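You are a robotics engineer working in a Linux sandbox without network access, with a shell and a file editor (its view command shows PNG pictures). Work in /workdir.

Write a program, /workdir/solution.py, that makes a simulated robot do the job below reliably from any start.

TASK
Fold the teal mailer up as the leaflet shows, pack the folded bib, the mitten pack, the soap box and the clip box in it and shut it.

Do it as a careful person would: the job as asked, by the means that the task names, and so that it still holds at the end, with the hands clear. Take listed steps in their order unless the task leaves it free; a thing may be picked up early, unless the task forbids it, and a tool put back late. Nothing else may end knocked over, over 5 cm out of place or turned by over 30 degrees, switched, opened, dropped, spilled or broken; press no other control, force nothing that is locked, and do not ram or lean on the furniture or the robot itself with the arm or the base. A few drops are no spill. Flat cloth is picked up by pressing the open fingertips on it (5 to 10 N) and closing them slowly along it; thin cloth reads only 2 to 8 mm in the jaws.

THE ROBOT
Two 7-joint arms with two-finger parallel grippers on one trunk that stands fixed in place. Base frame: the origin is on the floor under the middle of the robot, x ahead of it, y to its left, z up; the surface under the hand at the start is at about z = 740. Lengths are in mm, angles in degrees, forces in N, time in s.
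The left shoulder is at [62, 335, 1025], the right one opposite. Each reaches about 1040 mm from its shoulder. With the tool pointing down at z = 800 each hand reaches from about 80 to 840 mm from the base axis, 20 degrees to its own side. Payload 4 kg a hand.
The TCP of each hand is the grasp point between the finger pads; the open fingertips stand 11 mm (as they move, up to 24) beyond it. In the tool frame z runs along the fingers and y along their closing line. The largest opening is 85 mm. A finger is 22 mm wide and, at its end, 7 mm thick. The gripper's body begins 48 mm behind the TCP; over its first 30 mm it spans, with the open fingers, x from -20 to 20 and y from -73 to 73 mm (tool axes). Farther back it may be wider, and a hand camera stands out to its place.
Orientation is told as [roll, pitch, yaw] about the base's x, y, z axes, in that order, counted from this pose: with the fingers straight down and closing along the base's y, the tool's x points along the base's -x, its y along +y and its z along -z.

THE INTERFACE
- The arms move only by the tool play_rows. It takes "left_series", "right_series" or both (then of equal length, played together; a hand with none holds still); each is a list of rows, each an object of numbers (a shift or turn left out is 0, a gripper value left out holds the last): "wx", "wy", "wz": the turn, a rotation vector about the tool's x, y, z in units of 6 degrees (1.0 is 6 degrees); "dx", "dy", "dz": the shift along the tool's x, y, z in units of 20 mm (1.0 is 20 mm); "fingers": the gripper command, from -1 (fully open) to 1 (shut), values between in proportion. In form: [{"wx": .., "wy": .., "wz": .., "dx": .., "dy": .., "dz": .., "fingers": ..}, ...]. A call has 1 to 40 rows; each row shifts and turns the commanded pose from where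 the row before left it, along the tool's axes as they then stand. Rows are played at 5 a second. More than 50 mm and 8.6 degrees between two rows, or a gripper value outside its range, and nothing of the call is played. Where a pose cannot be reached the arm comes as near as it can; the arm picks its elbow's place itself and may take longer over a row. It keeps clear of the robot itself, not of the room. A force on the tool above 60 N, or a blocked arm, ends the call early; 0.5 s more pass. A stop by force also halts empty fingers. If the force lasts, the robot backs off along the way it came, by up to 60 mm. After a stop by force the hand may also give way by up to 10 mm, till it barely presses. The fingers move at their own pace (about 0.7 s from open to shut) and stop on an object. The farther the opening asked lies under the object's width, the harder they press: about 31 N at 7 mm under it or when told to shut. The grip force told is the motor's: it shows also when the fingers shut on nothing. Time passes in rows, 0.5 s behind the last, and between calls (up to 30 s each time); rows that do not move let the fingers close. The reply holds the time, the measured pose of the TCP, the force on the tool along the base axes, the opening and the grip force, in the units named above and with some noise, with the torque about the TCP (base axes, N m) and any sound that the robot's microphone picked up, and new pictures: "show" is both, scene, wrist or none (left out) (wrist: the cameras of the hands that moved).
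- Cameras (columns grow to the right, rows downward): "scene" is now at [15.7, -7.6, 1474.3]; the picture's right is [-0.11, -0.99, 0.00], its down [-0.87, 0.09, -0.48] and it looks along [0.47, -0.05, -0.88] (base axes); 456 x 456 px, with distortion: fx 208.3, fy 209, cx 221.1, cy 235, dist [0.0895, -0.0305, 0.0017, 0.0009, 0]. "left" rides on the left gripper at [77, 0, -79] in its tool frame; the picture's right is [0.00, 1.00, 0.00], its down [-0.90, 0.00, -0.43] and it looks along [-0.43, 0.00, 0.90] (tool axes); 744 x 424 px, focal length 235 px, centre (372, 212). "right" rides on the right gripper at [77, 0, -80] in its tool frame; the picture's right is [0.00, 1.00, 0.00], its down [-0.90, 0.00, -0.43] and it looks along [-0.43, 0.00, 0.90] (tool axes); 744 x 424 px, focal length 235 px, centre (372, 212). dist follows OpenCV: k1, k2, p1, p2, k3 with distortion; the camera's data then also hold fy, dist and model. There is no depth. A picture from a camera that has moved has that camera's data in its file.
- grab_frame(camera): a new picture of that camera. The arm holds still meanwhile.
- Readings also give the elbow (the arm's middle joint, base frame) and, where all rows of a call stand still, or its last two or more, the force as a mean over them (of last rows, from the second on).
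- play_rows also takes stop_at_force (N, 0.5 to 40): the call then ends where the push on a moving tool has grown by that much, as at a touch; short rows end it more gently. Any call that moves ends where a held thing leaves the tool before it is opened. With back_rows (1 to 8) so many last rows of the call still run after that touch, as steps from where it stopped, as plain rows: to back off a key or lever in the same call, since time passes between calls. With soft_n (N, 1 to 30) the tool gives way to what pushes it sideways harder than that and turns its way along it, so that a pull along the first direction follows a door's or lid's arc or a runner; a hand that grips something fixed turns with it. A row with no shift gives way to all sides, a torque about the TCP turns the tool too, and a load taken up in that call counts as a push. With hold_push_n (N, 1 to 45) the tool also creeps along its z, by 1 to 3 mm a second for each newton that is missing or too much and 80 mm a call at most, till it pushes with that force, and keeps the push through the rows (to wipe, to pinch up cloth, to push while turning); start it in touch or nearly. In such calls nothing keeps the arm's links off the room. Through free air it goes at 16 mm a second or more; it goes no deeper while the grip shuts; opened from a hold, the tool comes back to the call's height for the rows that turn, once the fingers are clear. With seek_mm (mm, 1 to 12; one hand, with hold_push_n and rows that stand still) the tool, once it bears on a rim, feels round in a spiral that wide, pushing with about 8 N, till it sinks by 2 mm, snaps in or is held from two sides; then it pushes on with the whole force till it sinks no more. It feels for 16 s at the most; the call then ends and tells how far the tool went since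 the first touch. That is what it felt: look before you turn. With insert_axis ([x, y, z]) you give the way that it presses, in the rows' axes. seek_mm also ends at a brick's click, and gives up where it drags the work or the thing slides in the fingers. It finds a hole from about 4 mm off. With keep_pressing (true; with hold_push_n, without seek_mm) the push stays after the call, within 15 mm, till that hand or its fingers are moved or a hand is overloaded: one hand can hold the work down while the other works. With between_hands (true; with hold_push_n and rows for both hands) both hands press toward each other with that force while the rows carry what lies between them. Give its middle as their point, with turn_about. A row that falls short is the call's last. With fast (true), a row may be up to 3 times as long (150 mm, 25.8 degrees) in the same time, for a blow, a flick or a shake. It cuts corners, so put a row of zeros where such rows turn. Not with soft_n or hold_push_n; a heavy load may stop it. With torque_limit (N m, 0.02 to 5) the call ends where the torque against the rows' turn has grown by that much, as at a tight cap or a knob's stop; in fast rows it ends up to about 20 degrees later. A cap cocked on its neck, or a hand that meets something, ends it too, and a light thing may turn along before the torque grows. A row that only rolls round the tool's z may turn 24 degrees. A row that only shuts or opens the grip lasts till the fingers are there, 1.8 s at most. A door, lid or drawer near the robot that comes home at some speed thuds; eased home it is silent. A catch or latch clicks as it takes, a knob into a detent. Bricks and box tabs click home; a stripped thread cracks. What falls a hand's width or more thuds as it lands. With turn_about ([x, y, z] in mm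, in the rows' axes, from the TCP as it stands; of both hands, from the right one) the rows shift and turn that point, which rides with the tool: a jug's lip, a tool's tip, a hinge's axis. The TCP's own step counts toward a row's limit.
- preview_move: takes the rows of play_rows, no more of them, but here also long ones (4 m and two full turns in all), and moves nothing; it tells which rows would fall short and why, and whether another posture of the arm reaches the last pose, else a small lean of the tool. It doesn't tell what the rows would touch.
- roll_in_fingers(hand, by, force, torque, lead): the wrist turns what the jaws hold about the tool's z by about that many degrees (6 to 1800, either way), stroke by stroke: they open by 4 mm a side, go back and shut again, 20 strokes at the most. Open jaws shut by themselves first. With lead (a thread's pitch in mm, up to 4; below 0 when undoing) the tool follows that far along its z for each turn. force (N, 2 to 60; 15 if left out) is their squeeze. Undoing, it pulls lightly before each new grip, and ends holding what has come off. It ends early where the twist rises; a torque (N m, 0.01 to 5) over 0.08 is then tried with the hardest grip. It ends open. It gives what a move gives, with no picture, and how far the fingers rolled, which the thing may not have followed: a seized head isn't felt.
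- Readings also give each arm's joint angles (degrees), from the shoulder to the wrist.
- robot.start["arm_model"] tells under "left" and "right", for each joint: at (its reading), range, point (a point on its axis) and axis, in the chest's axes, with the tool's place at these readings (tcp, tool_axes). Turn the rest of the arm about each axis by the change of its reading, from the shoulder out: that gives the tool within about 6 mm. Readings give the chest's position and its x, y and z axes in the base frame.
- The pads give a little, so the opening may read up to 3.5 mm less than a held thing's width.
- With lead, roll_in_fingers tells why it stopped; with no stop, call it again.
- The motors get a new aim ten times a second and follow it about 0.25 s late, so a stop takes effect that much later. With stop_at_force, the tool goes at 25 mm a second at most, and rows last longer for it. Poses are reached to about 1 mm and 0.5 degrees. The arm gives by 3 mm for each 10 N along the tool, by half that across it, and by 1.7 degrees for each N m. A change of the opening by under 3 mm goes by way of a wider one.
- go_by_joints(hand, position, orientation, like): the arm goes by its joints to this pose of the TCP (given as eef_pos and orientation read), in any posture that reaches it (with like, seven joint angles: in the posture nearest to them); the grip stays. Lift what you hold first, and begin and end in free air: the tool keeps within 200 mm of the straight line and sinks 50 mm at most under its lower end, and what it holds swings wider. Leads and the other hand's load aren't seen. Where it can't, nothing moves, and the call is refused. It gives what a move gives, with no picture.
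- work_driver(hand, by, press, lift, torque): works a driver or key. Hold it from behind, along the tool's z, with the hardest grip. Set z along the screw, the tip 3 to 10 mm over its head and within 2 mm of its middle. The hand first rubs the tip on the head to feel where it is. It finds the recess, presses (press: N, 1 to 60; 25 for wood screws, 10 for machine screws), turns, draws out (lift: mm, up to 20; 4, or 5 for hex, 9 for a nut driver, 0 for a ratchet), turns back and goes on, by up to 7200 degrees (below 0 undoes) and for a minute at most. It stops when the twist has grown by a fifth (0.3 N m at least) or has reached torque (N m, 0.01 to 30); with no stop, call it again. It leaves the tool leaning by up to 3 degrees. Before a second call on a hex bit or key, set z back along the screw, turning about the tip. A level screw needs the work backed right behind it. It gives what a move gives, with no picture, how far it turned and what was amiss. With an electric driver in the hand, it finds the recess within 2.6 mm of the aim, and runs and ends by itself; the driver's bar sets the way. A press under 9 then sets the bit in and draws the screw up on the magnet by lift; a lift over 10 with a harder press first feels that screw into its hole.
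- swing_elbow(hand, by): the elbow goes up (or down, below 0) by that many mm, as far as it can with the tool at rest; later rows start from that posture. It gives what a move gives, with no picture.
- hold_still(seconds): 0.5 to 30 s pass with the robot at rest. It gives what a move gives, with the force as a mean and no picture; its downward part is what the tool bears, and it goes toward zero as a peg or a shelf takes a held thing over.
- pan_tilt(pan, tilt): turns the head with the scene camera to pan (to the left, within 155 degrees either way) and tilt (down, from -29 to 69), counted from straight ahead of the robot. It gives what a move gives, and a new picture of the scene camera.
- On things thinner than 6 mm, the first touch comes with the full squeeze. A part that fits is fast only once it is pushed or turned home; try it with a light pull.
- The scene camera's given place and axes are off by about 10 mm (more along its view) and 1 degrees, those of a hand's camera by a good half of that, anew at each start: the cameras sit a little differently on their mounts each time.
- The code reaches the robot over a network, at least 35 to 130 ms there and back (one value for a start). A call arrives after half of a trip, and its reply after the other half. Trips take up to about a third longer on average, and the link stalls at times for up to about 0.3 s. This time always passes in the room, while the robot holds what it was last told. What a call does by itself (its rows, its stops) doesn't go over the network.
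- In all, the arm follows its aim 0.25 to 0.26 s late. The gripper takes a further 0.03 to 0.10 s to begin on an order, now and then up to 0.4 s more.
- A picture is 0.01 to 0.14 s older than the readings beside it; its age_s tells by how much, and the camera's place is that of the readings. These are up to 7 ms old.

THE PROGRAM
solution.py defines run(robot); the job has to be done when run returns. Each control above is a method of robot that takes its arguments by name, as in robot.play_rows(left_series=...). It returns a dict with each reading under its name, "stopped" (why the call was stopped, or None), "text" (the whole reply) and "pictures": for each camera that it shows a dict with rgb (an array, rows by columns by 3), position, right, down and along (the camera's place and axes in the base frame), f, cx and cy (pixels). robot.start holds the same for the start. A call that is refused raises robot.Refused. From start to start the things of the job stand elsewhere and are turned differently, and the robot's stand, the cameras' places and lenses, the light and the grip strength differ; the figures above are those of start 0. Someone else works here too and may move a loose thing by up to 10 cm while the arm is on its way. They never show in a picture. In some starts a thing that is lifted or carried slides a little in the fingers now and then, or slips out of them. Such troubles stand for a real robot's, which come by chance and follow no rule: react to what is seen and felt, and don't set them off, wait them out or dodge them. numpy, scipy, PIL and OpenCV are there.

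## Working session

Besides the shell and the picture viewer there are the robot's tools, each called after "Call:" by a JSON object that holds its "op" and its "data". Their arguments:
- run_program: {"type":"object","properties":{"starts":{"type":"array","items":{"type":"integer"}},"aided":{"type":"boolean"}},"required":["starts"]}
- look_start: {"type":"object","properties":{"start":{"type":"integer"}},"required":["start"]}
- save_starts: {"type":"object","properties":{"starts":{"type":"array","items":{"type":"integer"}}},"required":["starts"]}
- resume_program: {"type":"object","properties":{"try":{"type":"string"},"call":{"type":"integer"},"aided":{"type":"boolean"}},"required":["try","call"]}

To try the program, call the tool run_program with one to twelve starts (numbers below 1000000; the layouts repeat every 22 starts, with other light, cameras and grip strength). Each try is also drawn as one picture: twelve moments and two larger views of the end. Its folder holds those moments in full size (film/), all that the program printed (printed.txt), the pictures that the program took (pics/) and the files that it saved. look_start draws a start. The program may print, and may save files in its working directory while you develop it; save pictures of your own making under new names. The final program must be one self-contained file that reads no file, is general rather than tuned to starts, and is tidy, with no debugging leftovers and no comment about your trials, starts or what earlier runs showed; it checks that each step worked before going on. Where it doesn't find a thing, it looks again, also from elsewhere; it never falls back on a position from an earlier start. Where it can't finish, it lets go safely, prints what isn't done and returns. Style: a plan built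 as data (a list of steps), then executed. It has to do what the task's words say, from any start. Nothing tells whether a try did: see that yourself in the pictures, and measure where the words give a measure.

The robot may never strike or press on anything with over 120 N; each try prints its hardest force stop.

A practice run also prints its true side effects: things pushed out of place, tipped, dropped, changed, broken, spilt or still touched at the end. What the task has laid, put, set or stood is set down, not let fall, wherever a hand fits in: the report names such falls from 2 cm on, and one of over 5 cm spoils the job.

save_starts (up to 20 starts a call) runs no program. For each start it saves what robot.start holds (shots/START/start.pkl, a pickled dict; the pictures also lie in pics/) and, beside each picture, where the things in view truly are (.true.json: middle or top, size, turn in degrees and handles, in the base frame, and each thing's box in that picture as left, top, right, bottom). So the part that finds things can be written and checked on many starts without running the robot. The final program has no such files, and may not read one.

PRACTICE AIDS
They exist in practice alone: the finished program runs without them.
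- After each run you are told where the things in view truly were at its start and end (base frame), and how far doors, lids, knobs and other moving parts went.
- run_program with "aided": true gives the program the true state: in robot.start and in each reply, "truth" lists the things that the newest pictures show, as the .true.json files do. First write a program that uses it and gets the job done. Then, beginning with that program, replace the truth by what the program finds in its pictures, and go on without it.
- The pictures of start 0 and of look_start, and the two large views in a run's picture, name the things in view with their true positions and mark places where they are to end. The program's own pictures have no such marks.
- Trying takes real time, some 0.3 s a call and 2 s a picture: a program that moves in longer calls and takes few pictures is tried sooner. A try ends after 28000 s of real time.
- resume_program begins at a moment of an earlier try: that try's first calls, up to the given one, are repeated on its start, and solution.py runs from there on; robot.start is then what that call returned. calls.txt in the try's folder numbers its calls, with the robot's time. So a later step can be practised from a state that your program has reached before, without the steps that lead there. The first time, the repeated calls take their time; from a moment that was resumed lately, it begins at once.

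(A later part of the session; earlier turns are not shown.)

Call:
{"op": "run_program", "data": {"starts": [71,72,73,74,75,76,77,78,79,80,81,91], "aided": false}}

```text
start 71: the program ran to its end; ended at 1575 s after 473 calls; force stops 0; side effects: none; picture: runs/080_start71/film.png
truly, at the start (base frame, mm): teal mailer middle [511.0, 45.0, 741.0], turned -79.0 degrees; folded bib middle [766.0, 286.0, 748.0], turned -63.0 degrees; teal mailer inside top [515.0, 46.0, 743.0], turned -79.0 degrees; mitten pack middle [704.0, 449.0, 748.0], turned -52.0 degrees; soap box middle [754.0, -278.0, 749.0], turned 170.0 degrees; clip box middle [668.0, -199.0, 748.0], turned -65.0 degrees; teal mailer left wall top middle [478.0, 212.0, 741.0], turned to 0.0 degrees (shut 90.0, open 0.0); teal mailer left inner wall middle [472.0, 246.0, 741.0], turned to 0.0 degrees (shut 90.0, open 0.0); teal mailer left outer wall middle [485.0, 178.0, 741.0], turned to -0.0 degrees (shut 90.0, open 0.0); teal mailer left back ear middle [576.0, 187.0, 741.0], turned to 0.0 degrees (shut 90.0, open 0.0); teal mailer right inner wall middle [551.0, -155.0, 741.0], turned to 0.0 degrees (shut 90.0, open 0.0); teal mailer right wall top middle [544.0, -121.0, 741.0], turned to 0.0 degrees (shut 90.0, open 0.0); teal mailer left front ear middle [398.0, 152.0, 741.0], turned to -0.0 degrees (shut 90.0, open 0.0); teal mailer right outer wall middle [537.0, -87.0, 741.0], turned to -0.0 degrees (shut 90.0, open 0.0); teal mailer right front ear middle [447.0, -97.0, 741.0], turned to -0.0 degrees (shut 90.0, open 0.0); teal mailer left lid wing middle [669.0, 194.0, 741.0], turned to 0.0 degrees (shut 90.0, open 0.0)
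truly, at the end (base frame, mm): teal mailer middle [518.0, 59.0, 741.0], turned -90.0 degrees; folded bib middle [528.0, 118.0, 751.0], turned -5.0 degrees; teal mailer inside top [522.0, 59.0, 743.0], turned -90.0 degrees; mitten pack middle [524.0, -2.0, 751.0], turned -174.0 degrees; soap box middle [546.0, 60.0, 752.0], turned 91.0 degrees; clip box middle [501.0, 60.0, 751.0], turned 90.0 degrees; teal mailer left wall top middle [517.0, 160.0, 805.0], turned to 89.5 degrees (shut 90.0, open 0.0); teal mailer right wall top middle [518.0, -41.0, 805.0], turned to 87.1 degrees (shut 90.0, open 0.0); teal mailer left outer wall middle [517.0, 163.0, 773.0], turned to 89.6 degrees (shut 90.0, open 0.0); teal mailer right outer wall middle [518.0, -44.0, 773.0], turned to 89.6 degrees (shut 90.0, open 0.0); teal mailer left lid wing middle [517.0, 149.0, 779.0], turned to 95.2 degrees (shut 90.0, open 0.0); teal mailer right inner wall middle [518.0, -37.0, 774.0], turned to 92.2 degrees (shut 90.0, open 0.0); teal mailer right lid wing middle [518.0, -31.0, 779.0], turned to 94.5 degrees (shut 90.0, open 0.0); teal mailer right front ear middle [483.0, -41.0, 773.0], turned to 89.5 degrees (shut 90.0, open 0.0); teal mailer lid middle [518.0, 59.0, 802.0], turned to 91.0 degrees (shut 90.0, open 0.0); teal mailer back wall middle [577.0, 60.0, 773.0], turned to 91.2 degrees (shut 90.0, open 0.0)
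truly, parts that move: teal mailer left wall top turns from 90 (shut) to 0 (open) degrees: 0 at the start, -0.5 to 99.4 on the way, 89.5 at the end; teal mailer left inner wall turns from 90 (shut) to 0 (open) degrees: 0 at the start, 0 to 109.2 on the way, 89.9 at the end; teal mailer left outer wall turns from 90 (shut) to 0 (open) degrees: -0 at the start, -0.1 to 90.3 on the way, 89.6 at the end; teal mailer left back ear turns from 90 (shut) to 0 (open) degrees: 0 at the start, -40.8 to 146.5 on the way, 89.5 at the end; teal mailer right inner wall turns from 90 (shut) to 0 (open) degrees: 0 at the start, 0 to 109.2 on the way, 92.2 at the end; teal mailer right wall top turns from 90 (shut) to 0 (open) degrees: 0 at the start, 0 to 99.3 on the way, 87.1 at the end; teal mailer left front ear turns from 90 (shut) to 0 (open) degrees: -0 at the start, -0 to 152.6 on the way, 89.7 at the end; teal mailer right outer wall turns from 90 (shut) to 0 (open) degrees: -0 at the start, -0 to 90.3 on the way, 89.6 at the end
done 1947s

start 72: the program ran to its end; ended at 1761 s after 526 calls; force stops 0; side effects: none; picture: runs/080_start72/film.png
truly, at the start (base frame, mm): teal mailer middle [534.0, 91.0, 741.0], turned -103.0 degrees; folded bib middle [658.0, 369.0, 748.0], turned 20.0 degrees; teal mailer inside top [538.0, 90.0, 743.0], turned -103.0 degrees; mitten pack middle [471.0, 342.0, 748.0], turned 137.0 degrees; soap box middle [455.0, -220.0, 749.0], turned -133.0 degrees; clip box middle [757.0, -150.0, 748.0], turned 120.0 degrees; teal mailer right inner wall middle [487.0, -108.0, 741.0], turned to 0.0 degrees (shut 90.0, open 0.0); teal mailer right wall top middle [495.0, -75.0, 741.0], turned to 0.0 degrees (shut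 90.0, open 0.0); teal mailer right outer wall middle [503.0, -41.0, 741.0], turned to -0.0 degrees (shut 90.0, open 0.0); teal mailer right back ear middle [593.0, -54.0, 741.0], turned to 0.0 degrees (shut 90.0, open 0.0); teal mailer right front ear middle [416.0, -12.0, 741.0], turned to -0.0 degrees (shut 90.0, open 0.0); teal mailer left front ear middle [475.0, 235.0, 741.0], turned to -0.0 degrees (shut 90.0, open 0.0); teal mailer right lid wing middle [686.0, -64.0, 741.0], turned to 0.0 degrees (shut 90.0, open 0.0); teal mailer left outer wall middle [565.0, 222.0, 741.0], turned to -0.0 degrees (shut 90.0, open 0.0); teal mailer left wall top middle [573.0, 256.0, 741.0], turned to 0.0 degrees (shut 90.0, open 0.0); teal mailer left inner wall middle [581.0, 289.0, 741.0], turned to 0.0 degrees (shut 90.0, open 0.0)
truly, at the end (base frame, mm): teal mailer middle [518.0, -9.0, 741.0], turned -92.0 degrees; folded bib middle [528.0, 53.0, 751.0], turned 179.0 degrees; teal mailer inside top [522.0, -9.0, 743.0], turned -92.0 degrees; mitten pack middle [524.0, -69.0, 751.0], turned 5.0 degrees; soap box middle [552.0, -7.0, 752.0], turned -92.0 degrees; clip box middle [500.0, -8.0, 751.0], turned 88.0 degrees; teal mailer left wall top middle [521.0, 91.0, 805.0], turned to 90.2 degrees (shut 90.0, open 0.0); teal mailer right wall top middle [515.0, -109.0, 805.0], turned to 90.2 degrees (shut 90.0, open 0.0); teal mailer left outer wall middle [521.0, 94.0, 773.0], turned to 89.6 degrees (shut 90.0, open 0.0); teal mailer right outer wall middle [515.0, -113.0, 773.0], turned to 89.6 degrees (shut 90.0, open 0.0); teal mailer left lid wing middle [521.0, 83.0, 779.0], turned to 90.1 degrees (shut 90.0, open 0.0); teal mailer left inner wall middle [521.0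, 87.0, 773.0], turned to 89.1 degrees (shut 90.0, open 0.0); teal mailer right front ear middle [478.0, -108.0, 774.0], turned to 89.5 degrees (shut 90.0, open 0.0); teal mailer right lid wing middle [515.0, -101.0, 779.0], turned to 91.6 degrees (shut 90.0, open 0.0); teal mailer right inner wall middle [515.0, -106.0, 773.0], turned to 89.2 degrees (shut 90.0, open 0.0); blue plug middle [582.0, -555.0, 746.0], turned -90.0 degrees
truly, parts that move: teal mailer right inner wall turns from 90 (shut) to 0 (open) degrees: 0 at the start, 0 to 109.7 on the way, 89.2 at the end; teal mailer right wall top turns from 90 (shut) to 0 (open) degrees: 0 at the start, 0 to 99.2 on the way, 90.2 at the end; teal mailer right outer wall turns from 90 (shut) to 0 (open) degrees: -0 at the start, -0 to 90.3 on the way, 89.6 at the end; teal mailer right back ear turns from 90 (shut) to 0 (open) degrees: 0 at the start, -30.2 to 149.8 on the way, 89.5 at the end; teal mailer right front ear turns from 90 (shut) to 0 (open) degrees: -0 at the start, -0 to 157.6 on the way, 89.5 at the end; teal mailer left front ear turns from 90 (shut) to 0 (open) degrees: -0 at the start, -0 to 150 on the way, 89.5 at the end; teal mailer right lid wing turns from 90 (shut) to 0 (open) degrees: 0 at the start, 0 to 155.6 on the way, 91.6 at the end; teal mailer left outer wall turns from 90 (shut) to 0 (open) degrees: -0 at the start, -0.1 to 90.4 on the way, 89.6 at the end
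done 2123s

start 73: the program ran to its end; ended at 1490 s after 462 calls; force stops 0; side effects: none; picture: runs/080_start73/film.png
truly, at the start (base frame, mm): teal mailer middle [571.0, -49.0, 741.0], turned -113.0 degrees; folded bib middle [800.0, 93.0, 748.0], turned -18.0 degrees; teal mailer inside top [575.0, -51.0, 743.0], turned -113.0 degrees; mitten pack middle [685.0, 249.0, 748.0], turned -63.0 degrees; soap box middle [561.0, -410.0, 749.0], turned 12.0 degrees; clip box middle [728.0, -416.0, 748.0], turned 45.0 degrees; teal mailer right inner wall middle [492.0, -238.0, 741.0], turned to 0.0 degrees (shut 90.0, open 0.0); teal mailer left front ear middle [536.0, 103.0, 741.0], turned to -0.0 degrees (shut 90.0, open 0.0); teal mailer front wall middle [486.0, -14.0, 741.0], turned to 0.0 degrees (shut 90.0, open 0.0); teal mailer right wall top middle [506.0, -206.0, 741.0], turned to 0.0 degrees (shut 90.0, open 0.0); teal mailer right outer wall middle [519.0, -174.0, 741.0], turned to -0.0 degrees (shut 90.0, open 0.0); teal mailer left outer wall middle [623.0, 75.0, 741.0], turned to -0.0 degrees (shut 90.0, open 0.0); teal mailer right front ear middle [439.0, -131.0, 741.0], turned to -0.0 degrees (shut 90.0, open 0.0); teal mailer left wall top middle [637.0, 108.0, 741.0], turned to 0.0 degrees (shut 90.0, open 0.0); teal mailer right back ear middle [606.0, -201.0, 741.0], turned to 0.0 degrees (shut 90.0, open 0.0); teal mailer left inner wall middle [650.0, 139.0, 741.0], turned to 0.0 degrees (shut 90.0, open 0.0)
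truly, at the end (base frame, mm): teal mailer middle [515.0, -44.0, 741.0], turned -88.0 degrees; folded bib middle [524.0, 17.0, 751.0], turned -4.0 degrees; teal mailer inside top [519.0, -44.0, 743.0], turned -88.0 degrees; mitten pack middle [524.0, -107.0, 751.0], turned -173.0 degrees; soap box middle [543.0, -42.0, 752.0], turned 93.0 degrees; clip box middle [497.0, -44.0, 751.0], turned 92.0 degrees; teal mailer left wall top middle [511.0, 56.0, 805.0], turned to 89.7 degrees (shut 90.0, open 0.0); teal mailer right wall top middle [519.0, -144.0, 805.0], turned to 88.2 degrees (shut 90.0, open 0.0); teal mailer left outer wall middle [511.0, 60.0, 773.0], turned to 89.6 degrees (shut 90.0, open 0.0); teal mailer right outer wall middle [519.0, -147.0, 773.0], turned to 89.6 degrees (shut 90.0, open 0.0); teal mailer left lid wing middle [512.0, 46.0, 779.0], turned to 94.2 degrees (shut 90.0, open 0.0); teal mailer right lid wing middle [519.0, -134.0, 779.0], turned to 93.8 degrees (shut 90.0, open 0.0); teal mailer right inner wall middle [519.0, -140.0, 774.0], turned to 91.1 degrees (shut 90.0, open 0.0); teal mailer right front ear middle [484.0, -145.0, 773.0], turned to 89.5 degrees (shut 90.0, open 0.0); teal mailer lid middle [515.0, -44.0, 802.0], turned to 90.9 degrees (shut 90.0, open 0.0); teal mailer tuck flap middle [457.0, -46.0, 772.0], turned to 88.6 degrees (shut 90.0, open 0.0)
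truly, parts that move: teal mailer right inner wall turns from 90 (shut) to 0 (open) degrees: 0 at the start, 0 to 109.7 on the way, 91.1 at the end; teal mailer left front ear turns from 90 (shut) to 0 (open) degrees: -0 at the start, -0 to 151.1 on the way, 89.7 at the end; teal mailer front wall turns from 90 (shut) to 0 (open) degrees: 0 at the start, 0 to 89.8 on the way, 87.3 at the end; teal mailer right wall top turns from 90 (shut) to 0 (open) degrees: 0 at the start, 0 to 99.2 on the way, 88.2 at the end; teal mailer right outer wall turns from 90 (shut) to 0 (open) degrees: -0 at the start, -0 to 90.3 on the way, 89.6 at the end; teal mailer left outer wall turns from 90 (shut) to 0 (open) degrees: -0 at the start, -0.2 to 90.4 on the way, 89.6 at the end; teal mailer right front ear turns from 90 (shut) to 0 (open) degrees: -0 at the start, -0 to 151.7 on the way, 89.5 at the end; teal mailer left wall top turns from 90 (shut) to 0 (open) degrees: 0 at the start, -0.4 to 98.9 on the way, 89.7 at the end
done 1892s

start 74: the program ran to its end; ended at 1522 s after 462 calls; force stops 0; side effects: none; picture: runs/080_start74/film.png
truly, at the start (base frame, mm): teal mailer middle [610.0, -25.0, 741.0], turned -86.0 degrees; folded bib middle [503.0, 356.0, 748.0], turned -126.0 degrees; teal mailer inside top [614.0, -25.0, 743.0], turned -86.0 degrees; mitten pack middle [809.0, 230.0, 748.0], turned -75.0 degrees; soap box middle [599.0, -396.0, 749.0], turned -94.0 degrees; clip box middle [498.0, -325.0, 748.0], turned -127.0 degrees; teal mailer left front ear middle [511.0, 95.0, 741.0], turned to -0.0 degrees (shut 90.0, open 0.0); teal mailer right front ear middle [528.0, -158.0, 741.0], turned to -0.0 degrees (shut 90.0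, open 0.0); teal mailer right inner wall middle [624.0, -229.0, 741.0], turned to 0.0 degrees (shut 90.0, open 0.0); teal mailer right wall top middle [621.0, -195.0, 741.0], turned to 0.0 degrees (shut 90.0, open 0.0); teal mailer left outer wall middle [601.0, 109.0, 741.0], turned to -0.0 degrees (shut 90.0, open 0.0); teal mailer left wall top middle [598.0, 144.0, 741.0], turned to 0.0 degrees (shut 90.0, open 0.0); teal mailer right outer wall middle [619.0, -160.0, 741.0], turned to -0.0 degrees (shut 90.0, open 0.0); teal mailer left inner wall middle [596.0, 178.0, 741.0], turned to 0.0 degrees (shut 90.0, open 0.0); teal mailer front wall middle [518.0, -31.0, 741.0], turned to 0.0 degrees (shut 90.0, open 0.0); teal mailer right back ear middle [709.0, -146.0, 741.0], turned to 0.0 degrees (shut 90.0, open 0.0)
truly, at the end (base frame, mm): teal mailer middle [518.0, 16.0, 741.0], turned -89.0 degrees; folded bib middle [523.0, 75.0, 751.0], turned 176.0 degrees; teal mailer inside top [522.0, 16.0, 743.0], turned -89.0 degrees; mitten pack middle [529.0, -46.0, 751.0], turned 6.0 degrees; soap box middle [548.0, 17.0, 752.0], turned 91.0 degrees; clip box middle [499.0, 18.0, 751.0], turned -89.0 degrees; teal mailer left wall top middle [516.0, 116.0, 805.0], turned to 89.8 degrees (shut 90.0, open 0.0); teal mailer right wall top middle [520.0, -84.0, 805.0], turned to 88.1 degrees (shut 90.0, open 0.0); teal mailer left outer wall middle [516.0, 120.0, 773.0], turned to 89.6 degrees (shut 90.0, open 0.0); teal mailer right outer wall middle [520.0, -87.0, 773.0], turned to 89.6 degrees (shut 90.0, open 0.0); teal mailer left lid wing middle [516.0, 106.0, 779.0], turned to 95.1 degrees (shut 90.0, open 0.0); teal mailer right front ear middle [485.0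, -85.0, 773.0], turned to 89.5 degrees (shut 90.0, open 0.0); teal mailer right inner wall middle [520.0, -80.0, 774.0], turned to 91.3 degrees (shut 90.0, open 0.0); teal mailer right lid wing middle [520.0, -74.0, 779.0], turned to 94.8 degrees (shut 90.0, open 0.0); teal mailer lid middle [518.0, 16.0, 802.0], turned to 91.0 degrees (shut 90.0, open 0.0); teal mailer tuck flap middle [460.0, 15.0, 772.0], turned to 88.6 degrees (shut 90.0, open 0.0)
truly, parts that move: teal mailer left front ear turns from 90 (shut) to 0 (open) degrees: -0 at the start, -0 to 151.9 on the way, 89.7 at the end; teal mailer right front ear turns from 90 (shut) to 0 (open) degrees: -0 at the start, -0 to 152.4 on the way, 89.5 at the end; teal mailer right inner wall turns from 90 (shut) to 0 (open) degrees: 0 at the start, 0 to 109.6 on the way, 91.3 at the end; teal mailer right wall top turns from 90 (shut) to 0 (open) degrees: 0 at the start, -0.1 to 99.4 on the way, 88.1 at the end; teal mailer left outer wall turns from 90 (shut) to 0 (open) degrees: -0 at the start, -0.6 to 90.4 on the way, 89.6 at the end; teal mailer left wall top turns from 90 (shut) to 0 (open) degrees: 0 at the start, -0.5 to 99.4 on the way, 89.8 at the end; teal mailer right outer wall turns from 90 (shut) to 0 (open) degrees: -0 at the start, -0 to 90.3 on the way, 89.6 at the end; teal mailer left inner wall turns from 90 (shut) to 0 (open) degrees: 0 at the start, 0 to 109.6 on the way, 89.5 at the end
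done 1912s

start 75: the program ran to its end; ended at 1548 s after 473 calls; force stops 0; side effects: none; picture: runs/080_start75/film.png
truly, at the start (base frame, mm): teal mailer middle [572.0, 102.0, 741.0], turned -76.0 degrees; folded bib middle [653.0, 400.0, 748.0], turned 82.0 degrees; teal mailer inside top [576.0, 103.0, 743.0], turned -76.0 degrees; mitten pack middle [759.0, 367.0, 748.0], turned -27.0 degrees; soap box middle [555.0, -213.0, 749.0], turned -55.0 degrees; clip box middle [758.0, -184.0, 748.0], turned 172.0 degrees; teal mailer right front ear middle [516.0, -43.0, 741.0], turned to -0.0 degrees (shut 90.0, open 0.0); teal mailer right wall top middle [615.0, -62.0, 741.0], turned to 0.0 degrees (shut 90.0, open 0.0); teal mailer right inner wall middle [623.0, -95.0, 741.0], turned to 0.0 degrees (shut 90.0, open 0.0); teal mailer right outer wall middle [606.0, -28.0, 741.0], turned to -0.0 degrees (shut 90.0, open 0.0); teal mailer front wall middle [484.0, 79.0, 741.0], turned to 0.0 degrees (shut 90.0, open 0.0); teal mailer right back ear middle [692.0, 2.0, 741.0], turned to 0.0 degrees (shut 90.0, open 0.0); teal mailer back wall middle [662.0, 125.0, 741.0], turned to -0.0 degrees (shut 90.0, open 0.0); teal mailer right lid wing middle [779.0, 36.0, 741.0], turned to 0.0 degrees (shut 90.0, open 0.0); teal mailer left front ear middle [453.0, 203.0, 741.0], turned to -0.0 degrees (shut 90.0, open 0.0); teal mailer lid middle [749.0, 148.0, 741.0], turned to -0.0 degrees (shut 90.0, open 0.0)
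truly, at the end (base frame, mm): teal mailer middle [515.0, -4.0, 741.0], turned -89.0 degrees; folded bib middle [521.0, 57.0, 751.0], turned -5.0 degrees; teal mailer inside top [519.0, -4.0, 743.0], turned -89.0 degrees; mitten pack middle [527.0, -64.0, 751.0], turned 7.0 degrees; soap box middle [542.0, -5.0, 752.0], turned -87.0 degrees; clip box middle [493.0, -5.0, 751.0], turned 93.0 degrees; teal mailer left wall top middle [513.0, 96.0, 805.0], turned to 89.6 degrees (shut 90.0, open 0.0); teal mailer right wall top middle [517.0, -105.0, 805.0], turned to 90.2 degrees (shut 90.0, open 0.0); teal mailer left outer wall middle [513.0, 99.0, 773.0], turned to 89.6 degrees (shut 90.0, open 0.0); teal mailer right outer wall middle [517.0, -108.0, 773.0], turned to 89.6 degrees (shut 90.0, open 0.0); teal mailer right lid wing middle [517.0, -95.0, 779.0], turned to 93.8 degrees (shut 90.0, open 0.0); teal mailer right front ear middle [481.0, -105.0, 774.0], turned to 89.5 degrees (shut 90.0, open 0.0); teal mailer left lid wing middle [513.0, 86.0, 779.0], turned to 94.1 degrees (shut 90.0, open 0.0); teal mailer left inner wall middle [513.0, 92.0, 774.0], turned to 89.8 degrees (shut 90.0, open 0.0); teal mailer right inner wall middle [517.0, -101.0, 773.0], turned to 89.2 degrees (shut 90.0, open 0.0); teal mailer lid middle [515.0, -4.0, 802.0], turned to 91.0 degrees (shut 90.0, open 0.0)
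truly, parts that move: teal mailer right front ear turns from 90 (shut) to 0 (open) degrees: -0 at the start, -0 to 150.1 on the way, 89.5 at the end; teal mailer right wall top turns from 90 (shut) to 0 (open) degrees: 0 at the start, 0 to 99.4 on the way, 90.2 at the end; teal mailer right inner wall turns from 90 (shut) to 0 (open) degrees: 0 at the start, 0 to 108.6 on the way, 89.2 at the end; teal mailer right outer wall turns from 90 (shut) to 0 (open) degrees: -0 at the start, -0 to 90.4 on the way, 89.6 at the end; teal mailer front wall turns from 90 (shut) to 0 (open) degrees: 0 at the start, 0 to 90.1 on the way, 85.9 at the end; teal mailer right back ear turns from 90 (shut) to 0 (open) degrees: 0 at the start, -39.4 to 151.2 on the way, 89.5 at the end; teal mailer back wall turns from 90 (shut) to 0 (open) degrees: -0 at the start, -0 to 150.7 on the way, 91.2 at the end; teal mailer right lid wing turns from 90 (shut) to 0 (open) degrees: 0 at the start, 0 to 156.7 on the way, 93.8 at the end
done 1924s

start 76: the program ran to its end; ended at 1510 s after 462 calls; force stops 0; side effects: none; picture: runs/080_start76/film.png
truly, at the start (base frame, mm): teal mailer middle [591.0, -21.0, 741.0], turned -81.0 degrees; folded bib middle [596.0, 281.0, 748.0], turned 155.0 degrees; teal mailer inside top [595.0, -21.0, 743.0], turned -81.0 degrees; mitten pack middle [490.0, 304.0, 748.0], turned 153.0 degrees; soap box middle [655.0, -479.0, 749.0], turned 62.0 degrees; clip box middle [655.0, -354.0, 748.0], turned 122.0 degrees; teal mailer right inner wall middle [623.0, -223.0, 741.0], turned to 0.0 degrees (shut 90.0, open 0.0); teal mailer right wall top middle [618.0, -189.0, 741.0], turned to 0.0 degrees (shut 90.0, open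 0.0); teal mailer right front ear middle [521.0, -161.0, 741.0], turned to -0.0 degrees (shut 90.0, open 0.0); teal mailer right outer wall middle [612.0, -155.0, 741.0], turned to -0.0 degrees (shut 90.0, open 0.0); teal mailer left front ear middle [482.0, 90.0, 741.0], turned to -0.0 degrees (shut 90.0, open 0.0); teal mailer right back ear middle [701.0, -133.0, 741.0], turned to 0.0 degrees (shut 90.0, open 0.0); teal mailer left wall top middle [565.0, 146.0, 741.0], turned to 0.0 degrees (shut 90.0, open 0.0); teal mailer left outer wall middle [570.0, 112.0, 741.0], turned to -0.0 degrees (shut 90.0, open 0.0); teal mailer left inner wall middle [560.0, 180.0, 741.0], turned to 0.0 degrees (shut 90.0, open 0.0); teal mailer front wall middle [501.0, -36.0, 741.0], turned to 0.0 degrees (shut 90.0, open 0.0)
truly, at the end (base frame, mm): teal mailer middle [515.0, -28.0, 741.0], turned -91.0 degrees; folded bib middle [524.0, 30.0, 751.0], turned -6.0 degrees; teal mailer inside top [519.0, -28.0, 743.0], turned -91.0 degrees; mitten pack middle [521.0, -91.0, 751.0], turned 5.0 degrees; soap box middle [546.0, -28.0, 752.0], turned 88.0 degrees; clip box middle [497.0, -27.0, 751.0], turned -91.0 degrees; teal mailer left wall top middle [517.0, 72.0, 804.0], turned to 92.7 degrees (shut 90.0, open 0.0); teal mailer right wall top middle [513.0, -128.0, 805.0], turned to 88.7 degrees (shut 90.0, open 0.0); teal mailer left outer wall middle [517.0, 76.0, 773.0], turned to 89.6 degrees (shut 90.0, open 0.0); teal mailer right outer wall middle [513.0, -131.0, 773.0], turned to 89.6 degrees (shut 90.0, open 0.0); teal mailer left lid wing middle [517.0, 62.0, 779.0], turned to 95.1 degrees (shut 90.0, open 0.0); teal mailer right lid wing middle [513.0, -118.0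, 779.0], turned to 93.4 degrees (shut 90.0, open 0.0); teal mailer right front ear middle [478.0, -127.0, 773.0], turned to 89.5 degrees (shut 90.0, open 0.0); teal mailer right inner wall middle [513.0, -124.0, 774.0], turned to 90.6 degrees (shut 90.0, open 0.0); teal mailer right back ear middle [546.0, -129.0, 771.0], turned to 89.5 degrees (shut 90.0, open 0.0); teal mailer lid middle [515.0, -28.0, 802.0], turned to 90.9 degrees (shut 90.0, open 0.0)
truly, parts that move: teal mailer right inner wall turns from 90 (shut) to 0 (open) degrees: 0 at the start, 0 to 109.4 on the way, 90.6 at the end; teal mailer right wall top turns from 90 (shut) to 0 (open) degrees: 0 at the start, 0 to 99.3 on the way, 88.7 at the end; teal mailer right front ear turns from 90 (shut) to 0 (open) degrees: -0 at the start, -0 to 151.5 on the way, 89.5 at the end; teal mailer right outer wall turns from 90 (shut) to 0 (open) degrees: -0 at the start, -0 to 90.3 on the way, 89.6 at the end; teal mailer left front ear turns from 90 (shut) to 0 (open) degrees: -0 at the start, -0 to 152.2 on the way, 89.6 at the end; teal mailer right back ear turns from 90 (shut) to 0 (open) degrees: 0 at the start, -32 to 154.5 on the way, 89.5 at the end; teal mailer left wall top turns from 90 (shut) to 0 (open) degrees: 0 at the start, -0.5 to 99.4 on the way, 92.7 at the end; teal mailer left outer wall turns from 90 (shut) to 0 (open) degrees: -0 at the start, -0 to 90.4 on the way, 89.6 at the end
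done 1850s

start 77: the program ran to its end; ended at 1703 s after 529 calls; force stops 0; side effects: none; picture: runs/080_start77/film.png
truly, at the start (base frame, mm): teal mailer middle [586.0, -5.0, 741.0], turned 145.0 degrees; folded bib middle [577.0, 258.0, 748.0], turned 150.0 degrees; teal mailer inside top [584.0, -9.0, 743.0], turned 145.0 degrees; mitten pack middle [724.0, 333.0, 748.0], turned 74.0 degrees; soap box middle [554.0, -338.0, 749.0], turned 98.0 degrees; clip box middle [642.0, -323.0, 748.0], turned 19.0 degrees; teal mailer lid middle [481.0, -154.0, 741.0], turned to -0.0 degrees (shut 90.0, open 0.0); teal mailer left lid wing middle [575.0, -222.0, 741.0], turned to 0.0 degrees (shut 90.0, open 0.0); teal mailer tuck flap middle [431.0, -225.0, 741.0], turned to -0.0 degrees (shut 90.0, open 0.0); teal mailer back wall middle [533.0, -81.0, 741.0], turned to -0.0 degrees (shut 90.0, open 0.0); teal mailer left back ear middle [638.0, -153.0, 741.0], turned to 0.0 degrees (shut 90.0, open 0.0); teal mailer right front ear middle [535.0, 142.0, 741.0], turned to -0.0 degrees (shut 90.0, open 0.0); teal mailer right lid wing middle [386.0, -88.0, 741.0], turned to 0.0 degrees (shut 90.0, open 0.0); teal mailer right wall top middle [448.0, 93.0, 741.0], turned to -0.0 degrees (shut 90.0, open 0.0); teal mailer right inner wall middle [420.0, 113.0, 741.0], turned to -0.0 degrees (shut 90.0, open 0.0); teal mailer right outer wall middle [476.0, 73.0, 741.0], turned to -0.0 degrees (shut 90.0, open 0.0)
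truly, at the end (base frame, mm): teal mailer middle [516.0, 12.0, 741.0], turned -93.0 degrees; folded bib middle [527.0, 71.0, 751.0], turned -8.0 degrees; teal mailer inside top [520.0, 12.0, 743.0], turned -93.0 degrees; mitten pack middle [519.0, -51.0, 751.0], turned 2.0 degrees; soap box middle [546.0, 10.0, 752.0], turned -93.0 degrees; clip box middle [498.0, 12.0, 751.0], turned 84.0 degrees; teal mailer left wall top middle [520.0, 112.0, 805.0], turned to 88.4 degrees (shut 90.0, open 0.0); teal mailer right wall top middle [511.0, -88.0, 805.0], turned to 90.2 degrees (shut 90.0, open 0.0); teal mailer left outer wall middle [521.0, 115.0, 773.0], turned to 89.6 degrees (shut 90.0, open 0.0); teal mailer right outer wall middle [511.0, -92.0, 773.0], turned to 89.6 degrees (shut 90.0, open 0.0); teal mailer left lid wing middle [520.0, 104.0, 779.0], turned to 90.0 degrees (shut 90.0, open 0.0); teal mailer right front ear middle [476.0, -87.0, 773.0], turned to 89.5 degrees (shut 90.0, open 0.0); teal mailer right lid wing middle [512.0, -78.0, 779.0], turned to 94.4 degrees (shut 90.0, open 0.0); teal mailer right inner wall middle [512.0, -84.0, 773.0], turned to 89.1 degrees (shut 90.0, open 0.0); teal mailer lid middle [516.0, 12.0, 802.0], turned to 90.9 degrees (shut 90.0, open 0.0); teal mailer back wall middle [576.0, 9.0, 773.0], turned to 91.2 degrees (shut 90.0, open 0.0)
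truly, parts that move: teal mailer lid turns from 90 (shut) to 0 (open) degrees: -0 at the start, -5.7 to 91 on the way, 90.9 at the end; teal mailer left lid wing turns from 90 (shut) to 0 (open) degrees: 0 at the start, 0 to 151.9 on the way, 90 at the end; teal mailer tuck flap turns from 90 (shut) to 0 (open) degrees: -0 at the start, -0 to 96.1 on the way, 88.6 at the end; teal mailer back wall turns from 90 (shut) to 0 (open) degrees: -0 at the start, -0 to 149.2 on the way, 91.2 at the end; teal mailer left back ear turns from 90 (shut) to 0 (open) degrees: 0 at the start, -33.3 to 145.1 on the way, 89.5 at the end; teal mailer right front ear turns from 90 (shut) to 0 (open) degrees: -0 at the start, -0 to 155.3 on the way, 89.5 at the end; teal mailer right lid wing turns from 90 (shut) to 0 (open) degrees: 0 at the start, 0 to 159.7 on the way, 94.4 at the end; teal mailer right wall top turns from 90 (shut) to 0 (open) degrees: -0 at the start, -0.1 to 99.2 on the way, 90.2 at the end
done 2084s

start 78: the program ran to its end; ended at 1722 s after 516 calls; force stops 0; side effects: none; picture: runs/080_start78/film.png
truly, at the start (base frame, mm): teal mailer middle [559.0, 204.0, 741.0], turned -146.0 degrees; folded bib middle [683.0, 436.0, 748.0], turned -172.0 degrees; teal mailer inside top [561.0, 201.0, 743.0], turned -146.0 degrees; mitten pack middle [444.0, 435.0, 748.0], turned 61.0 degrees; soap box middle [659.0, -159.0, 749.0], turned 112.0 degrees; clip box middle [465.0, -91.0, 748.0], turned -60.0 degrees; teal mailer right inner wall middle [389.0, 90.0, 741.0], turned to 0.0 degrees (shut 90.0, open 0.0); teal mailer right wall top middle [418.0, 109.0, 741.0], turned to -0.0 degrees (shut 90.0, open 0.0); teal mailer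 right back ear middle [504.0, 58.0, 741.0], turned to 0.0 degrees (shut 90.0, open 0.0); teal mailer right outer wall middle [447.0, 129.0, 741.0], turned to -0.0 degrees (shut 90.0, open 0.0); teal mailer right lid wing middle [566.0, -12.0, 741.0], turned to 0.0 degrees (shut 90.0, open 0.0); teal mailer left front ear middle [613.0, 351.0, 741.0], turned to -0.0 degrees (shut 90.0, open 0.0); teal mailer front wall middle [507.0, 280.0, 741.0], turned to 0.0 degrees (shut 90.0, open 0.0); teal mailer right front ear middle [403.0, 208.0, 741.0], turned to -0.0 degrees (shut 90.0, open 0.0); teal mailer left outer wall middle [670.0, 280.0, 741.0], turned to -0.0 degrees (shut 90.0, open 0.0); teal mailer back wall middle [610.0, 128.0, 741.0], turned to -0.0 degrees (shut 90.0, open 0.0)
truly, at the end (base frame, mm): teal mailer middle [514.0, -8.0, 741.0], turned -90.0 degrees; folded bib middle [520.0, 52.0, 751.0], turned -5.0 degrees; teal mailer inside top [518.0, -8.0, 743.0], turned -90.0 degrees; mitten pack middle [525.0, -68.0, 751.0], turned 6.0 degrees; soap box middle [544.0, -8.0, 752.0], turned 90.0 degrees; clip box middle [497.0, -7.0, 751.0], turned -90.0 degrees; teal mailer right wall top middle [514.0, -109.0, 804.0], turned to 90.7 degrees (shut 90.0, open 0.0); teal mailer left wall top middle [514.0, 92.0, 805.0], turned to 89.9 degrees (shut 90.0, open 0.0); teal mailer right outer wall middle [514.0, -112.0, 773.0], turned to 89.6 degrees (shut 90.0, open 0.0); teal mailer left outer wall middle [514.0, 95.0, 773.0], turned to 89.6 degrees (shut 90.0, open 0.0); teal mailer right lid wing middle [515.0, -100.0, 779.0], turned to 91.4 degrees (shut 90.0, open 0.0); teal mailer left lid wing middle [515.0, 83.0, 779.0], turned to 92.6 degrees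 (shut 90.0, open 0.0); teal mailer right front ear middle [479.0, -108.0, 773.0], turned to 89.5 degrees (shut 90.0, open 0.0); teal mailer right inner wall middle [514.0, -105.0, 773.0], turned to 88.7 degrees (shut 90.0, open 0.0); blue plug middle [582.0, -505.0, 746.0], turned -90.0 degrees; teal mailer lid middle [515.0, -8.0, 802.0], turned to 90.9 degrees (shut 90.0, open 0.0)
truly, parts that move: teal mailer right inner wall turns from 90 (shut) to 0 (open) degrees: 0 at the start, 0 to 110.1 on the way, 88.7 at the end; teal mailer right wall top turns from 90 (shut) to 0 (open) degrees: -0 at the start, -0 to 99.5 on the way, 90.7 at the end; teal mailer right back ear turns from 90 (shut) to 0 (open) degrees: 0 at the start, -50.6 to 150 on the way, 89.5 at the end; teal mailer right outer wall turns from 90 (shut) to 0 (open) degrees: -0 at the start, -0 to 90.3 on the way, 89.6 at the end; teal mailer right lid wing turns from 90 (shut) to 0 (open) degrees: 0 at the start, 0 to 153.3 on the way, 91.4 at the end; teal mailer left front ear turns from 90 (shut) to 0 (open) degrees: -0 at the start, -0 to 156.7 on the way, 89.8 at the end; teal mailer front wall turns from 90 (shut) to 0 (open) degrees: 0 at the start, 0 to 89.8 on the way, 86.1 at the end; teal mailer right front ear turns from 90 (shut) to 0 (open) degrees: -0 at the start, -0 to 151.6 on the way, 89.5 at the end
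done 2053s

start 79: the program ran to its end; ended at 1524 s after 471 calls; force stops 0; side effects: none; picture: runs/080_start79/film.png
truly, at the start (base frame, mm): teal mailer middle [498.0, -16.0, 741.0], turned -69.0 degrees; folded bib middle [511.0, 327.0, 748.0], turned 178.0 degrees; teal mailer inside top [502.0, -14.0, 743.0], turned -69.0 degrees; mitten pack middle [690.0, 302.0, 748.0], turned -34.0 degrees; soap box middle [555.0, -378.0, 749.0], turned -69.0 degrees; clip box middle [734.0, -165.0, 748.0], turned -105.0 degrees; teal mailer left inner wall middle [425.0, 175.0, 741.0], turned to 0.0 degrees (shut 90.0, open 0.0); teal mailer left wall top middle [437.0, 143.0, 741.0], turned to 0.0 degrees (shut 90.0, open 0.0); teal mailer right wall top middle [559.0, -174.0, 741.0], turned to 0.0 degrees (shut 90.0, open 0.0); teal mailer right front ear middle [459.0, -167.0, 741.0], turned to -0.0 degrees (shut 90.0, open 0.0); teal mailer left back ear middle [537.0, 135.0, 741.0], turned to 0.0 degrees (shut 90.0, open 0.0); teal mailer right outer wall middle [547.0, -142.0, 741.0], turned to -0.0 degrees (shut 90.0, open 0.0); teal mailer right inner wall middle [572.0, -206.0, 741.0], turned to 0.0 degrees (shut 90.0, open 0.0); teal mailer left outer wall middle [450.0, 110.0, 741.0], turned to -0.0 degrees (shut 90.0, open 0.0); teal mailer left lid wing middle [628.0, 158.0, 741.0], turned to 0.0 degrees (shut 90.0, open 0.0); teal mailer right back ear middle [629.0, -102.0, 741.0], turned to 0.0 degrees (shut 90.0, open 0.0)
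truly, at the end (base frame, mm): teal mailer middle [523.0, -5.0, 741.0], turned -88.0 degrees; folded bib middle [532.0, 57.0, 751.0], turned -3.0 degrees; teal mailer inside top [527.0, -5.0, 743.0], turned -88.0 degrees; mitten pack middle [528.0, -65.0, 751.0], turned -174.0 degrees; soap box middle [553.0, -4.0, 752.0], turned 92.0 degrees; clip box middle [505.0, -5.0, 751.0], turned -88.0 degrees; teal mailer left wall top middle [520.0, 95.0, 805.0], turned to 89.9 degrees (shut 90.0, open 0.0); teal mailer right wall top middle [526.0, -105.0, 805.0], turned to 90.3 degrees (shut 90.0, open 0.0); teal mailer left outer wall middle [520.0, 99.0, 773.0], turned to 89.6 degrees (shut 90.0, open 0.0); teal mailer right outer wall middle [526.0, -108.0, 773.0], turned to 89.6 degrees (shut 90.0, open 0.0); teal mailer left lid wing middle [521.0, 85.0, 779.0], turned to 94.2 degrees (shut 90.0, open 0.0); teal mailer right lid wing middle [526.0, -95.0, 779.0], turned to 94.3 degrees (shut 90.0, open 0.0); teal mailer right front ear middle [491.0, -106.0, 773.0], turned to 89.5 degrees (shut 90.0, open 0.0); teal mailer right inner wall middle [525.0, -101.0, 773.0], turned to 89.1 degrees (shut 90.0, open 0.0); teal mailer lid middle [523.0, -5.0, 802.0], turned to 91.0 degrees (shut 90.0, open 0.0); teal mailer back wall middle [583.0, -3.0, 773.0], turned to 91.2 degrees (shut 90.0, open 0.0)
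truly, parts that move: teal mailer left inner wall turns from 90 (shut) to 0 (open) degrees: 0 at the start, 0 to 109.4 on the way, 89.4 at the end; teal mailer left wall top turns from 90 (shut) to 0 (open) degrees: 0 at the start, -0.5 to 99.4 on the way, 89.9 at the end; teal mailer right wall top turns from 90 (shut) to 0 (open) degrees: 0 at the start, -0.1 to 99.1 on the way, 90.3 at the end; teal mailer right front ear turns from 90 (shut) to 0 (open) degrees: -0 at the start, -0 to 150.1 on the way, 89.5 at the end; teal mailer left back ear turns from 90 (shut) to 0 (open) degrees: 0 at the start, -39.9 to 143.2 on the way, 89.5 at the end; teal mailer right outer wall turns from 90 (shut) to 0 (open) degrees: -0 at the start, -0 to 90.2 on the way, 89.6 at the end; teal mailer right inner wall turns from 90 (shut) to 0 (open) degrees: 0 at the start, 0 to 109.5 on the way, 89.1 at the end; teal mailer left outer wall turns from 90 (shut) to 0 (open) degrees: -0 at the start, -0.1 to 90.4 on the way, 89.6 at the end
done 1923s

start 80: the program ran to its end; ended at 1673 s after 481 calls; force stops 0; side effects: none; picture: runs/080_start80/film.png
truly, at the start (base frame, mm): teal mailer middle [504.0, 24.0, 741.0], turned -97.0 degrees; folded bib middle [533.0, 453.0, 748.0], turned 2.0 degrees; teal mailer inside top [508.0, 24.0, 743.0], turned -97.0 degrees; mitten pack middle [695.0, 351.0, 748.0], turned -142.0 degrees; soap box middle [602.0, -296.0, 749.0], turned -175.0 degrees; clip box middle [664.0, -234.0, 748.0], turned -180.0 degrees; teal mailer right inner wall middle [478.0, -178.0, 741.0], turned to 0.0 degrees (shut 90.0, open 0.0); teal mailer right wall top middle [482.0, -144.0, 741.0], turned to 0.0 degrees (shut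 90.0, open 0.0); teal mailer left inner wall middle [530.0, 227.0, 741.0], turned to 0.0 degrees (shut 90.0, open 0.0); teal mailer right outer wall middle [487.0, -110.0, 741.0], turned to -0.0 degrees (shut 90.0, open 0.0); teal mailer left wall top middle [525.0, 192.0, 741.0], turned to 0.0 degrees (shut 90.0, open 0.0); teal mailer right back ear middle [578.0, -113.0, 741.0], turned to 0.0 degrees (shut 90.0, open 0.0); teal mailer left outer wall middle [521.0, 158.0, 741.0], turned to -0.0 degrees (shut 90.0, open 0.0); teal mailer right front ear middle [398.0, -90.0, 741.0], turned to -0.0 degrees (shut 90.0, open 0.0); teal mailer left back ear middle [610.0, 138.0, 741.0], turned to 0.0 degrees (shut 90.0, open 0.0); teal mailer left front ear middle [430.0, 161.0, 741.0], turned to -0.0 degrees (shut 90.0, open 0.0)
truly, at the end (base frame, mm): teal mailer middle [513.0, -8.0, 741.0], turned -91.0 degrees; folded bib middle [520.0, 50.0, 751.0], turned 174.0 degrees; teal mailer inside top [517.0, -8.0, 743.0], turned -91.0 degrees; mitten pack middle [521.0, -69.0, 751.0], turned -175.0 degrees; soap box middle [544.0, -8.0, 752.0], turned 88.0 degrees; clip box middle [496.0, -7.0, 751.0], turned -92.0 degrees; teal mailer left wall top middle [515.0, 92.0, 805.0], turned to 88.5 degrees (shut 90.0, open 0.0); teal mailer right wall top middle [511.0, -108.0, 804.0], turned to 92.2 degrees (shut 90.0, open 0.0); teal mailer right outer wall middle [511.0, -112.0, 773.0], turned to 89.6 degrees (shut 90.0, open 0.0); teal mailer left outer wall middle [515.0, 95.0, 773.0], turned to 89.6 degrees (shut 90.0, open 0.0); teal mailer left lid wing middle [515.0, 84.0, 779.0], turned to 89.8 degrees (shut 90.0, open 0.0); teal mailer right lid wing middle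 [512.0, -100.0, 779.0], turned to 91.3 degrees (shut 90.0, open 0.0); teal mailer right front ear middle [475.0, -108.0, 774.0], turned to 89.5 degrees (shut 90.0, open 0.0); teal mailer left inner wall middle [515.0, 88.0, 774.0], turned to 90.9 degrees (shut 90.0, open 0.0); teal mailer right inner wall middle [511.0, -105.0, 773.0], turned to 87.2 degrees (shut 90.0, open 0.0); blue plug middle [582.0, -555.0, 746.0], turned -90.0 degrees
truly, parts that move: teal mailer right inner wall turns from 90 (shut) to 0 (open) degrees: 0 at the start, 0 to 109.6 on the way, 87.2 at the end; teal mailer right wall top turns from 90 (shut) to 0 (open) degrees: 0 at the start, -0.1 to 99.3 on the way, 92.2 at the end; teal mailer left inner wall turns from 90 (shut) to 0 (open) degrees: 0 at the start, 0 to 109.6 on the way, 90.9 at the end; teal mailer right outer wall turns from 90 (shut) to 0 (open) degrees: -0 at the start, -0 to 90.3 on the way, 89.6 at the end; teal mailer left wall top turns from 90 (shut) to 0 (open) degrees: 0 at the start, -0.5 to 99.5 on the way, 88.5 at the end; teal mailer right back ear turns from 90 (shut) to 0 (open) degrees: 0 at the start, -45.4 to 147.9 on the way, 89.5 at the end; teal mailer left outer wall turns from 90 (shut) to 0 (open) degrees: -0 at the start, -0.1 to 90.4 on the way, 89.6 at the end; teal mailer right front ear turns from 90 (shut) to 0 (open) degrees: -0 at the start, -0 to 154.4 on the way, 89.5 at the end
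done 2042s

start 81: the program ran to its end; ended at 1520 s after 467 calls; force stops 0; side effects: none; picture: runs/080_start81/film.png
truly, at the start (base frame, mm): teal mailer middle [599.0, -8.0, 741.0], turned -79.0 degrees; folded bib middle [540.0, 315.0, 748.0], turned -66.0 degrees; teal mailer inside top [603.0, -7.0, 743.0], turned -79.0 degrees; mitten pack middle [716.0, 288.0, 748.0], turned 34.0 degrees; soap box middle [568.0, -337.0, 749.0], turned -130.0 degrees; clip box middle [762.0, -401.0, 748.0], turned -69.0 degrees; teal mailer left inner wall middle [561.0, 193.0, 741.0], turned to 0.0 degrees (shut 90.0, open 0.0); teal mailer right inner wall middle [636.0, -208.0, 741.0], turned to 0.0 degrees (shut 90.0, open 0.0); teal mailer left wall top middle [568.0, 159.0, 741.0], turned to 0.0 degrees (shut 90.0, open 0.0); teal mailer right wall top middle [630.0, -175.0, 741.0], turned to 0.0 degrees (shut 90.0, open 0.0); teal mailer right front ear middle [533.0, -149.0, 741.0], turned to -0.0 degrees (shut 90.0, open 0.0); teal mailer left front ear middle [486.0, 100.0, 741.0], turned to -0.0 degrees (shut 90.0, open 0.0); teal mailer left outer wall middle [574.0, 125.0, 741.0], turned to -0.0 degrees (shut 90.0, open 0.0); teal mailer right outer wall middle [624.0, -140.0, 741.0], turned to -0.0 degrees (shut 90.0, open 0.0); teal mailer left back ear middle [665.0, 134.0, 741.0], turned to 0.0 degrees (shut 90.0, open 0.0); teal mailer right back ear middle [711.0, -116.0, 741.0], turned to 0.0 degrees (shut 90.0, open 0.0)
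truly, at the end (base frame, mm): teal mailer middle [542.0, -27.0, 741.0], turned -91.0 degrees; folded bib middle [552.0, 32.0, 751.0], turned 174.0 degrees; teal mailer inside top [546.0, -27.0, 743.0], turned -91.0 degrees; mitten pack middle [549.0, -89.0, 751.0], turned 3.0 degrees; soap box middle [567.0, -26.0, 752.0], turned -88.0 degrees; clip box middle [526.0, -25.0, 751.0], turned -91.0 degrees; teal mailer left wall top middle [544.0, 73.0, 805.0], turned to 88.9 degrees (shut 90.0, open 0.0); teal mailer right wall top middle [540.0, -127.0, 805.0], turned to 89.2 degrees (shut 90.0, open 0.0); teal mailer left outer wall middle [544.0, 77.0, 773.0], turned to 89.6 degrees (shut 90.0, open 0.0); teal mailer right outer wall middle [540.0, -130.0, 773.0], turned to 89.6 degrees (shut 90.0, open 0.0); teal mailer left lid wing middle [544.0, 63.0, 779.0], turned to 95.3 degrees (shut 90.0, open 0.0); teal mailer right lid wing middle [541.0, -117.0, 779.0], turned to 94.9 degrees (shut 90.0, open 0.0); teal mailer right inner wall middle [540.0, -123.0, 774.0], turned to 90.2 degrees (shut 90.0, open 0.0); teal mailer right front ear middle [506.0, -126.0, 773.0], turned to 89.5 degrees (shut 90.0, open 0.0); teal mailer lid middle [542.0, -27.0, 802.0], turned to 90.8 degrees (shut 90.0, open 0.0); teal mailer back wall middle [602.0, -28.0, 773.0], turned to 91.2 degrees (shut 90.0, open 0.0)
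truly, parts that move: teal mailer left inner wall turns from 90 (shut) to 0 (open) degrees: 0 at the start, 0 to 109.9 on the way, 90.5 at the end; teal mailer right inner wall turns from 90 (shut) to 0 (open) degrees: 0 at the start, 0 to 110.1 on the way, 90.2 at the end; teal mailer left wall top turns from 90 (shut) to 0 (open) degrees: 0 at the start, -0.5 to 99.4 on the way, 88.9 at the end; teal mailer right wall top turns from 90 (shut) to 0 (open) degrees: 0 at the start, 0 to 99.5 on the way, 89.2 at the end; teal mailer right front ear turns from 90 (shut) to 0 (open) degrees: -0 at the start, -0 to 152.6 on the way, 89.5 at the end; teal mailer left front ear turns from 90 (shut) to 0 (open) degrees: -0 at the start, -0 to 151.2 on the way, 89.5 at the end; teal mailer left outer wall turns from 90 (shut) to 0 (open) degrees: -0 at the start, -0.1 to 90.4 on the way, 89.6 at the end; teal mailer right outer wall turns from 90 (shut) to 0 (open) degrees: -0 at the start, -0 to 90.4 on the way, 89.6 at the end
done 1852s

start 91: the program ran to its end; ended at 126 s after 20 calls; force stops 0; side effects: none; picture: runs/080_start91/film.png
truly, at the start (base frame, mm): teal mailer middle [507.0, -370.0, 741.0], turned -140.0 degrees; folded bib middle [701.0, -105.0, 748.0], turned -30.0 degrees; teal mailer inside top [510.0, -373.0, 743.0], turned -140.0 degrees; mitten pack middle [888.0, -422.0, 748.0], turned 55.0 degrees; soap box middle [205.0, -693.0, 749.0], turned 28.0 degrees; clip box middle [278.0, -568.0, 748.0], turned 51.0 degrees; teal mailer right back ear middle [467.0, -521.0, 741.0], turned to 0.0 degrees (shut 90.0, open 0.0); teal mailer right inner wall middle [350.0, -500.0, 741.0], turned to 0.0 degrees (shut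 90.0, open 0.0); teal mailer right wall top middle [376.0, -478.0, 741.0], turned to 0.0 degrees (shut 90.0, open 0.0); teal mailer right lid wing middle [535.0, -585.0, 741.0], turned to 0.0 degrees (shut 90.0, open 0.0); teal mailer right outer wall middle [403.0, -456.0, 741.0], turned to -0.0 degrees (shut 90.0, open 0.0); teal mailer back wall middle [566.0, -441.0, 741.0], turned to -0.0 degrees (shut 90.0, open 0.0); teal mailer right front ear middle [352.0, -381.0, 741.0], turned to -0.0 degrees (shut 90.0, open 0.0); teal mailer lid middle [624.0, -511.0, 741.0], turned to -0.0 degrees (shut 90.0, open 0.0); teal mailer left front ear middle [547.0, -219.0, 741.0], turned to -0.0 degrees (shut 90.0, open 0.0); teal mailer tuck flap middle [679.0, -577.0, 741.0], turned to -0.0 degrees (shut 90.0, open 0.0)
truly, at the end (base frame, mm): teal mailer middle [507.0, -370.0, 741.0], turned -140.0 degrees; folded bib middle [701.0, -105.0, 748.0], turned -30.0 degrees; teal mailer inside top [510.0, -373.0, 743.0], turned -140.0 degrees; mitten pack middle [888.0, -422.0, 748.0], turned 55.0 degrees; soap box middle [205.0, -693.0, 749.0], turned 28.0 degrees; clip box middle [278.0, -568.0, 748.0], turned 51.0 degrees; teal mailer left inner wall middle [665.0, -240.0, 741.0], turned to 0.0 degrees (shut 90.0, open 0.0); teal mailer left wall top middle [638.0, -262.0, 741.0], turned to 0.0 degrees (shut 90.0, open 0.0); teal mailer left outer wall middle [611.0, -284.0, 741.0], turned to -0.0 degrees (shut 90.0, open 0.0); teal mailer left front ear middle [547.0, -219.0, 741.0], turned to -0.0 degrees (shut 90.0, open 0.0); teal mailer left back ear middle [663.0, -359.0, 741.0], turned to 0.0 degrees (shut 90.0, open 0.0); teal mailer front wall middle [449.0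, -299.0, 741.0], turned to 0.0 degrees (shut 90.0, open 0.0); teal mailer left lid wing middle [713.0, -438.0, 741.0], turned to 0.0 degrees (shut 90.0, open 0.0); teal mailer back wall middle [566.0, -441.0, 741.0], turned to -0.0 degrees (shut 90.0, open 0.0); teal mailer lid middle [624.0, -511.0, 741.0], turned to -0.0 degrees (shut 90.0, open 0.0); teal mailer right front ear middle [352.0, -381.0, 741.0], turned to -0.0 degrees (shut 90.0, open 0.0)
truly, parts that move: teal mailer right back ear turns from 90 (shut) to 0 (open) degrees: 0 at the start, 0 to 0 on the way, 0 at the end; teal mailer right inner wall turns from 90 (shut) to 0 (open) degrees: 0 at the start, 0 to 0 on the way, 0 at the end; teal mailer right wall top turns from 90 (shut) to 0 (open) degrees: 0 at the start, 0 to 0 on the way, 0 at the end; teal mailer right lid wing turns from 90 (shut) to 0 (open) degrees: 0 at the start, 0 to 0 on the way, 0 at the end; teal mailer right outer wall turns from 90 (shut) to 0 (open) degrees: -0 at the start, -0 to -0 on the way, -0 at the end; teal mailer back wall turns from 90 (shut) to 0 (open) degrees: -0 at the start, -0 to -0 on the way, -0 at the end; teal mailer right front ear turns from 90 (shut) to 0 (open) degrees: -0 at the start, -0 to -0 on the way, -0 at the end; teal mailer lid turns from 90 (shut) to 0 (open) degrees: -0 at the start, -0 to -0 on the way, -0 at the end
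0 find the mailer and the goods TROUBLE the mailer, the table edge or one of the goods is not to be found
```

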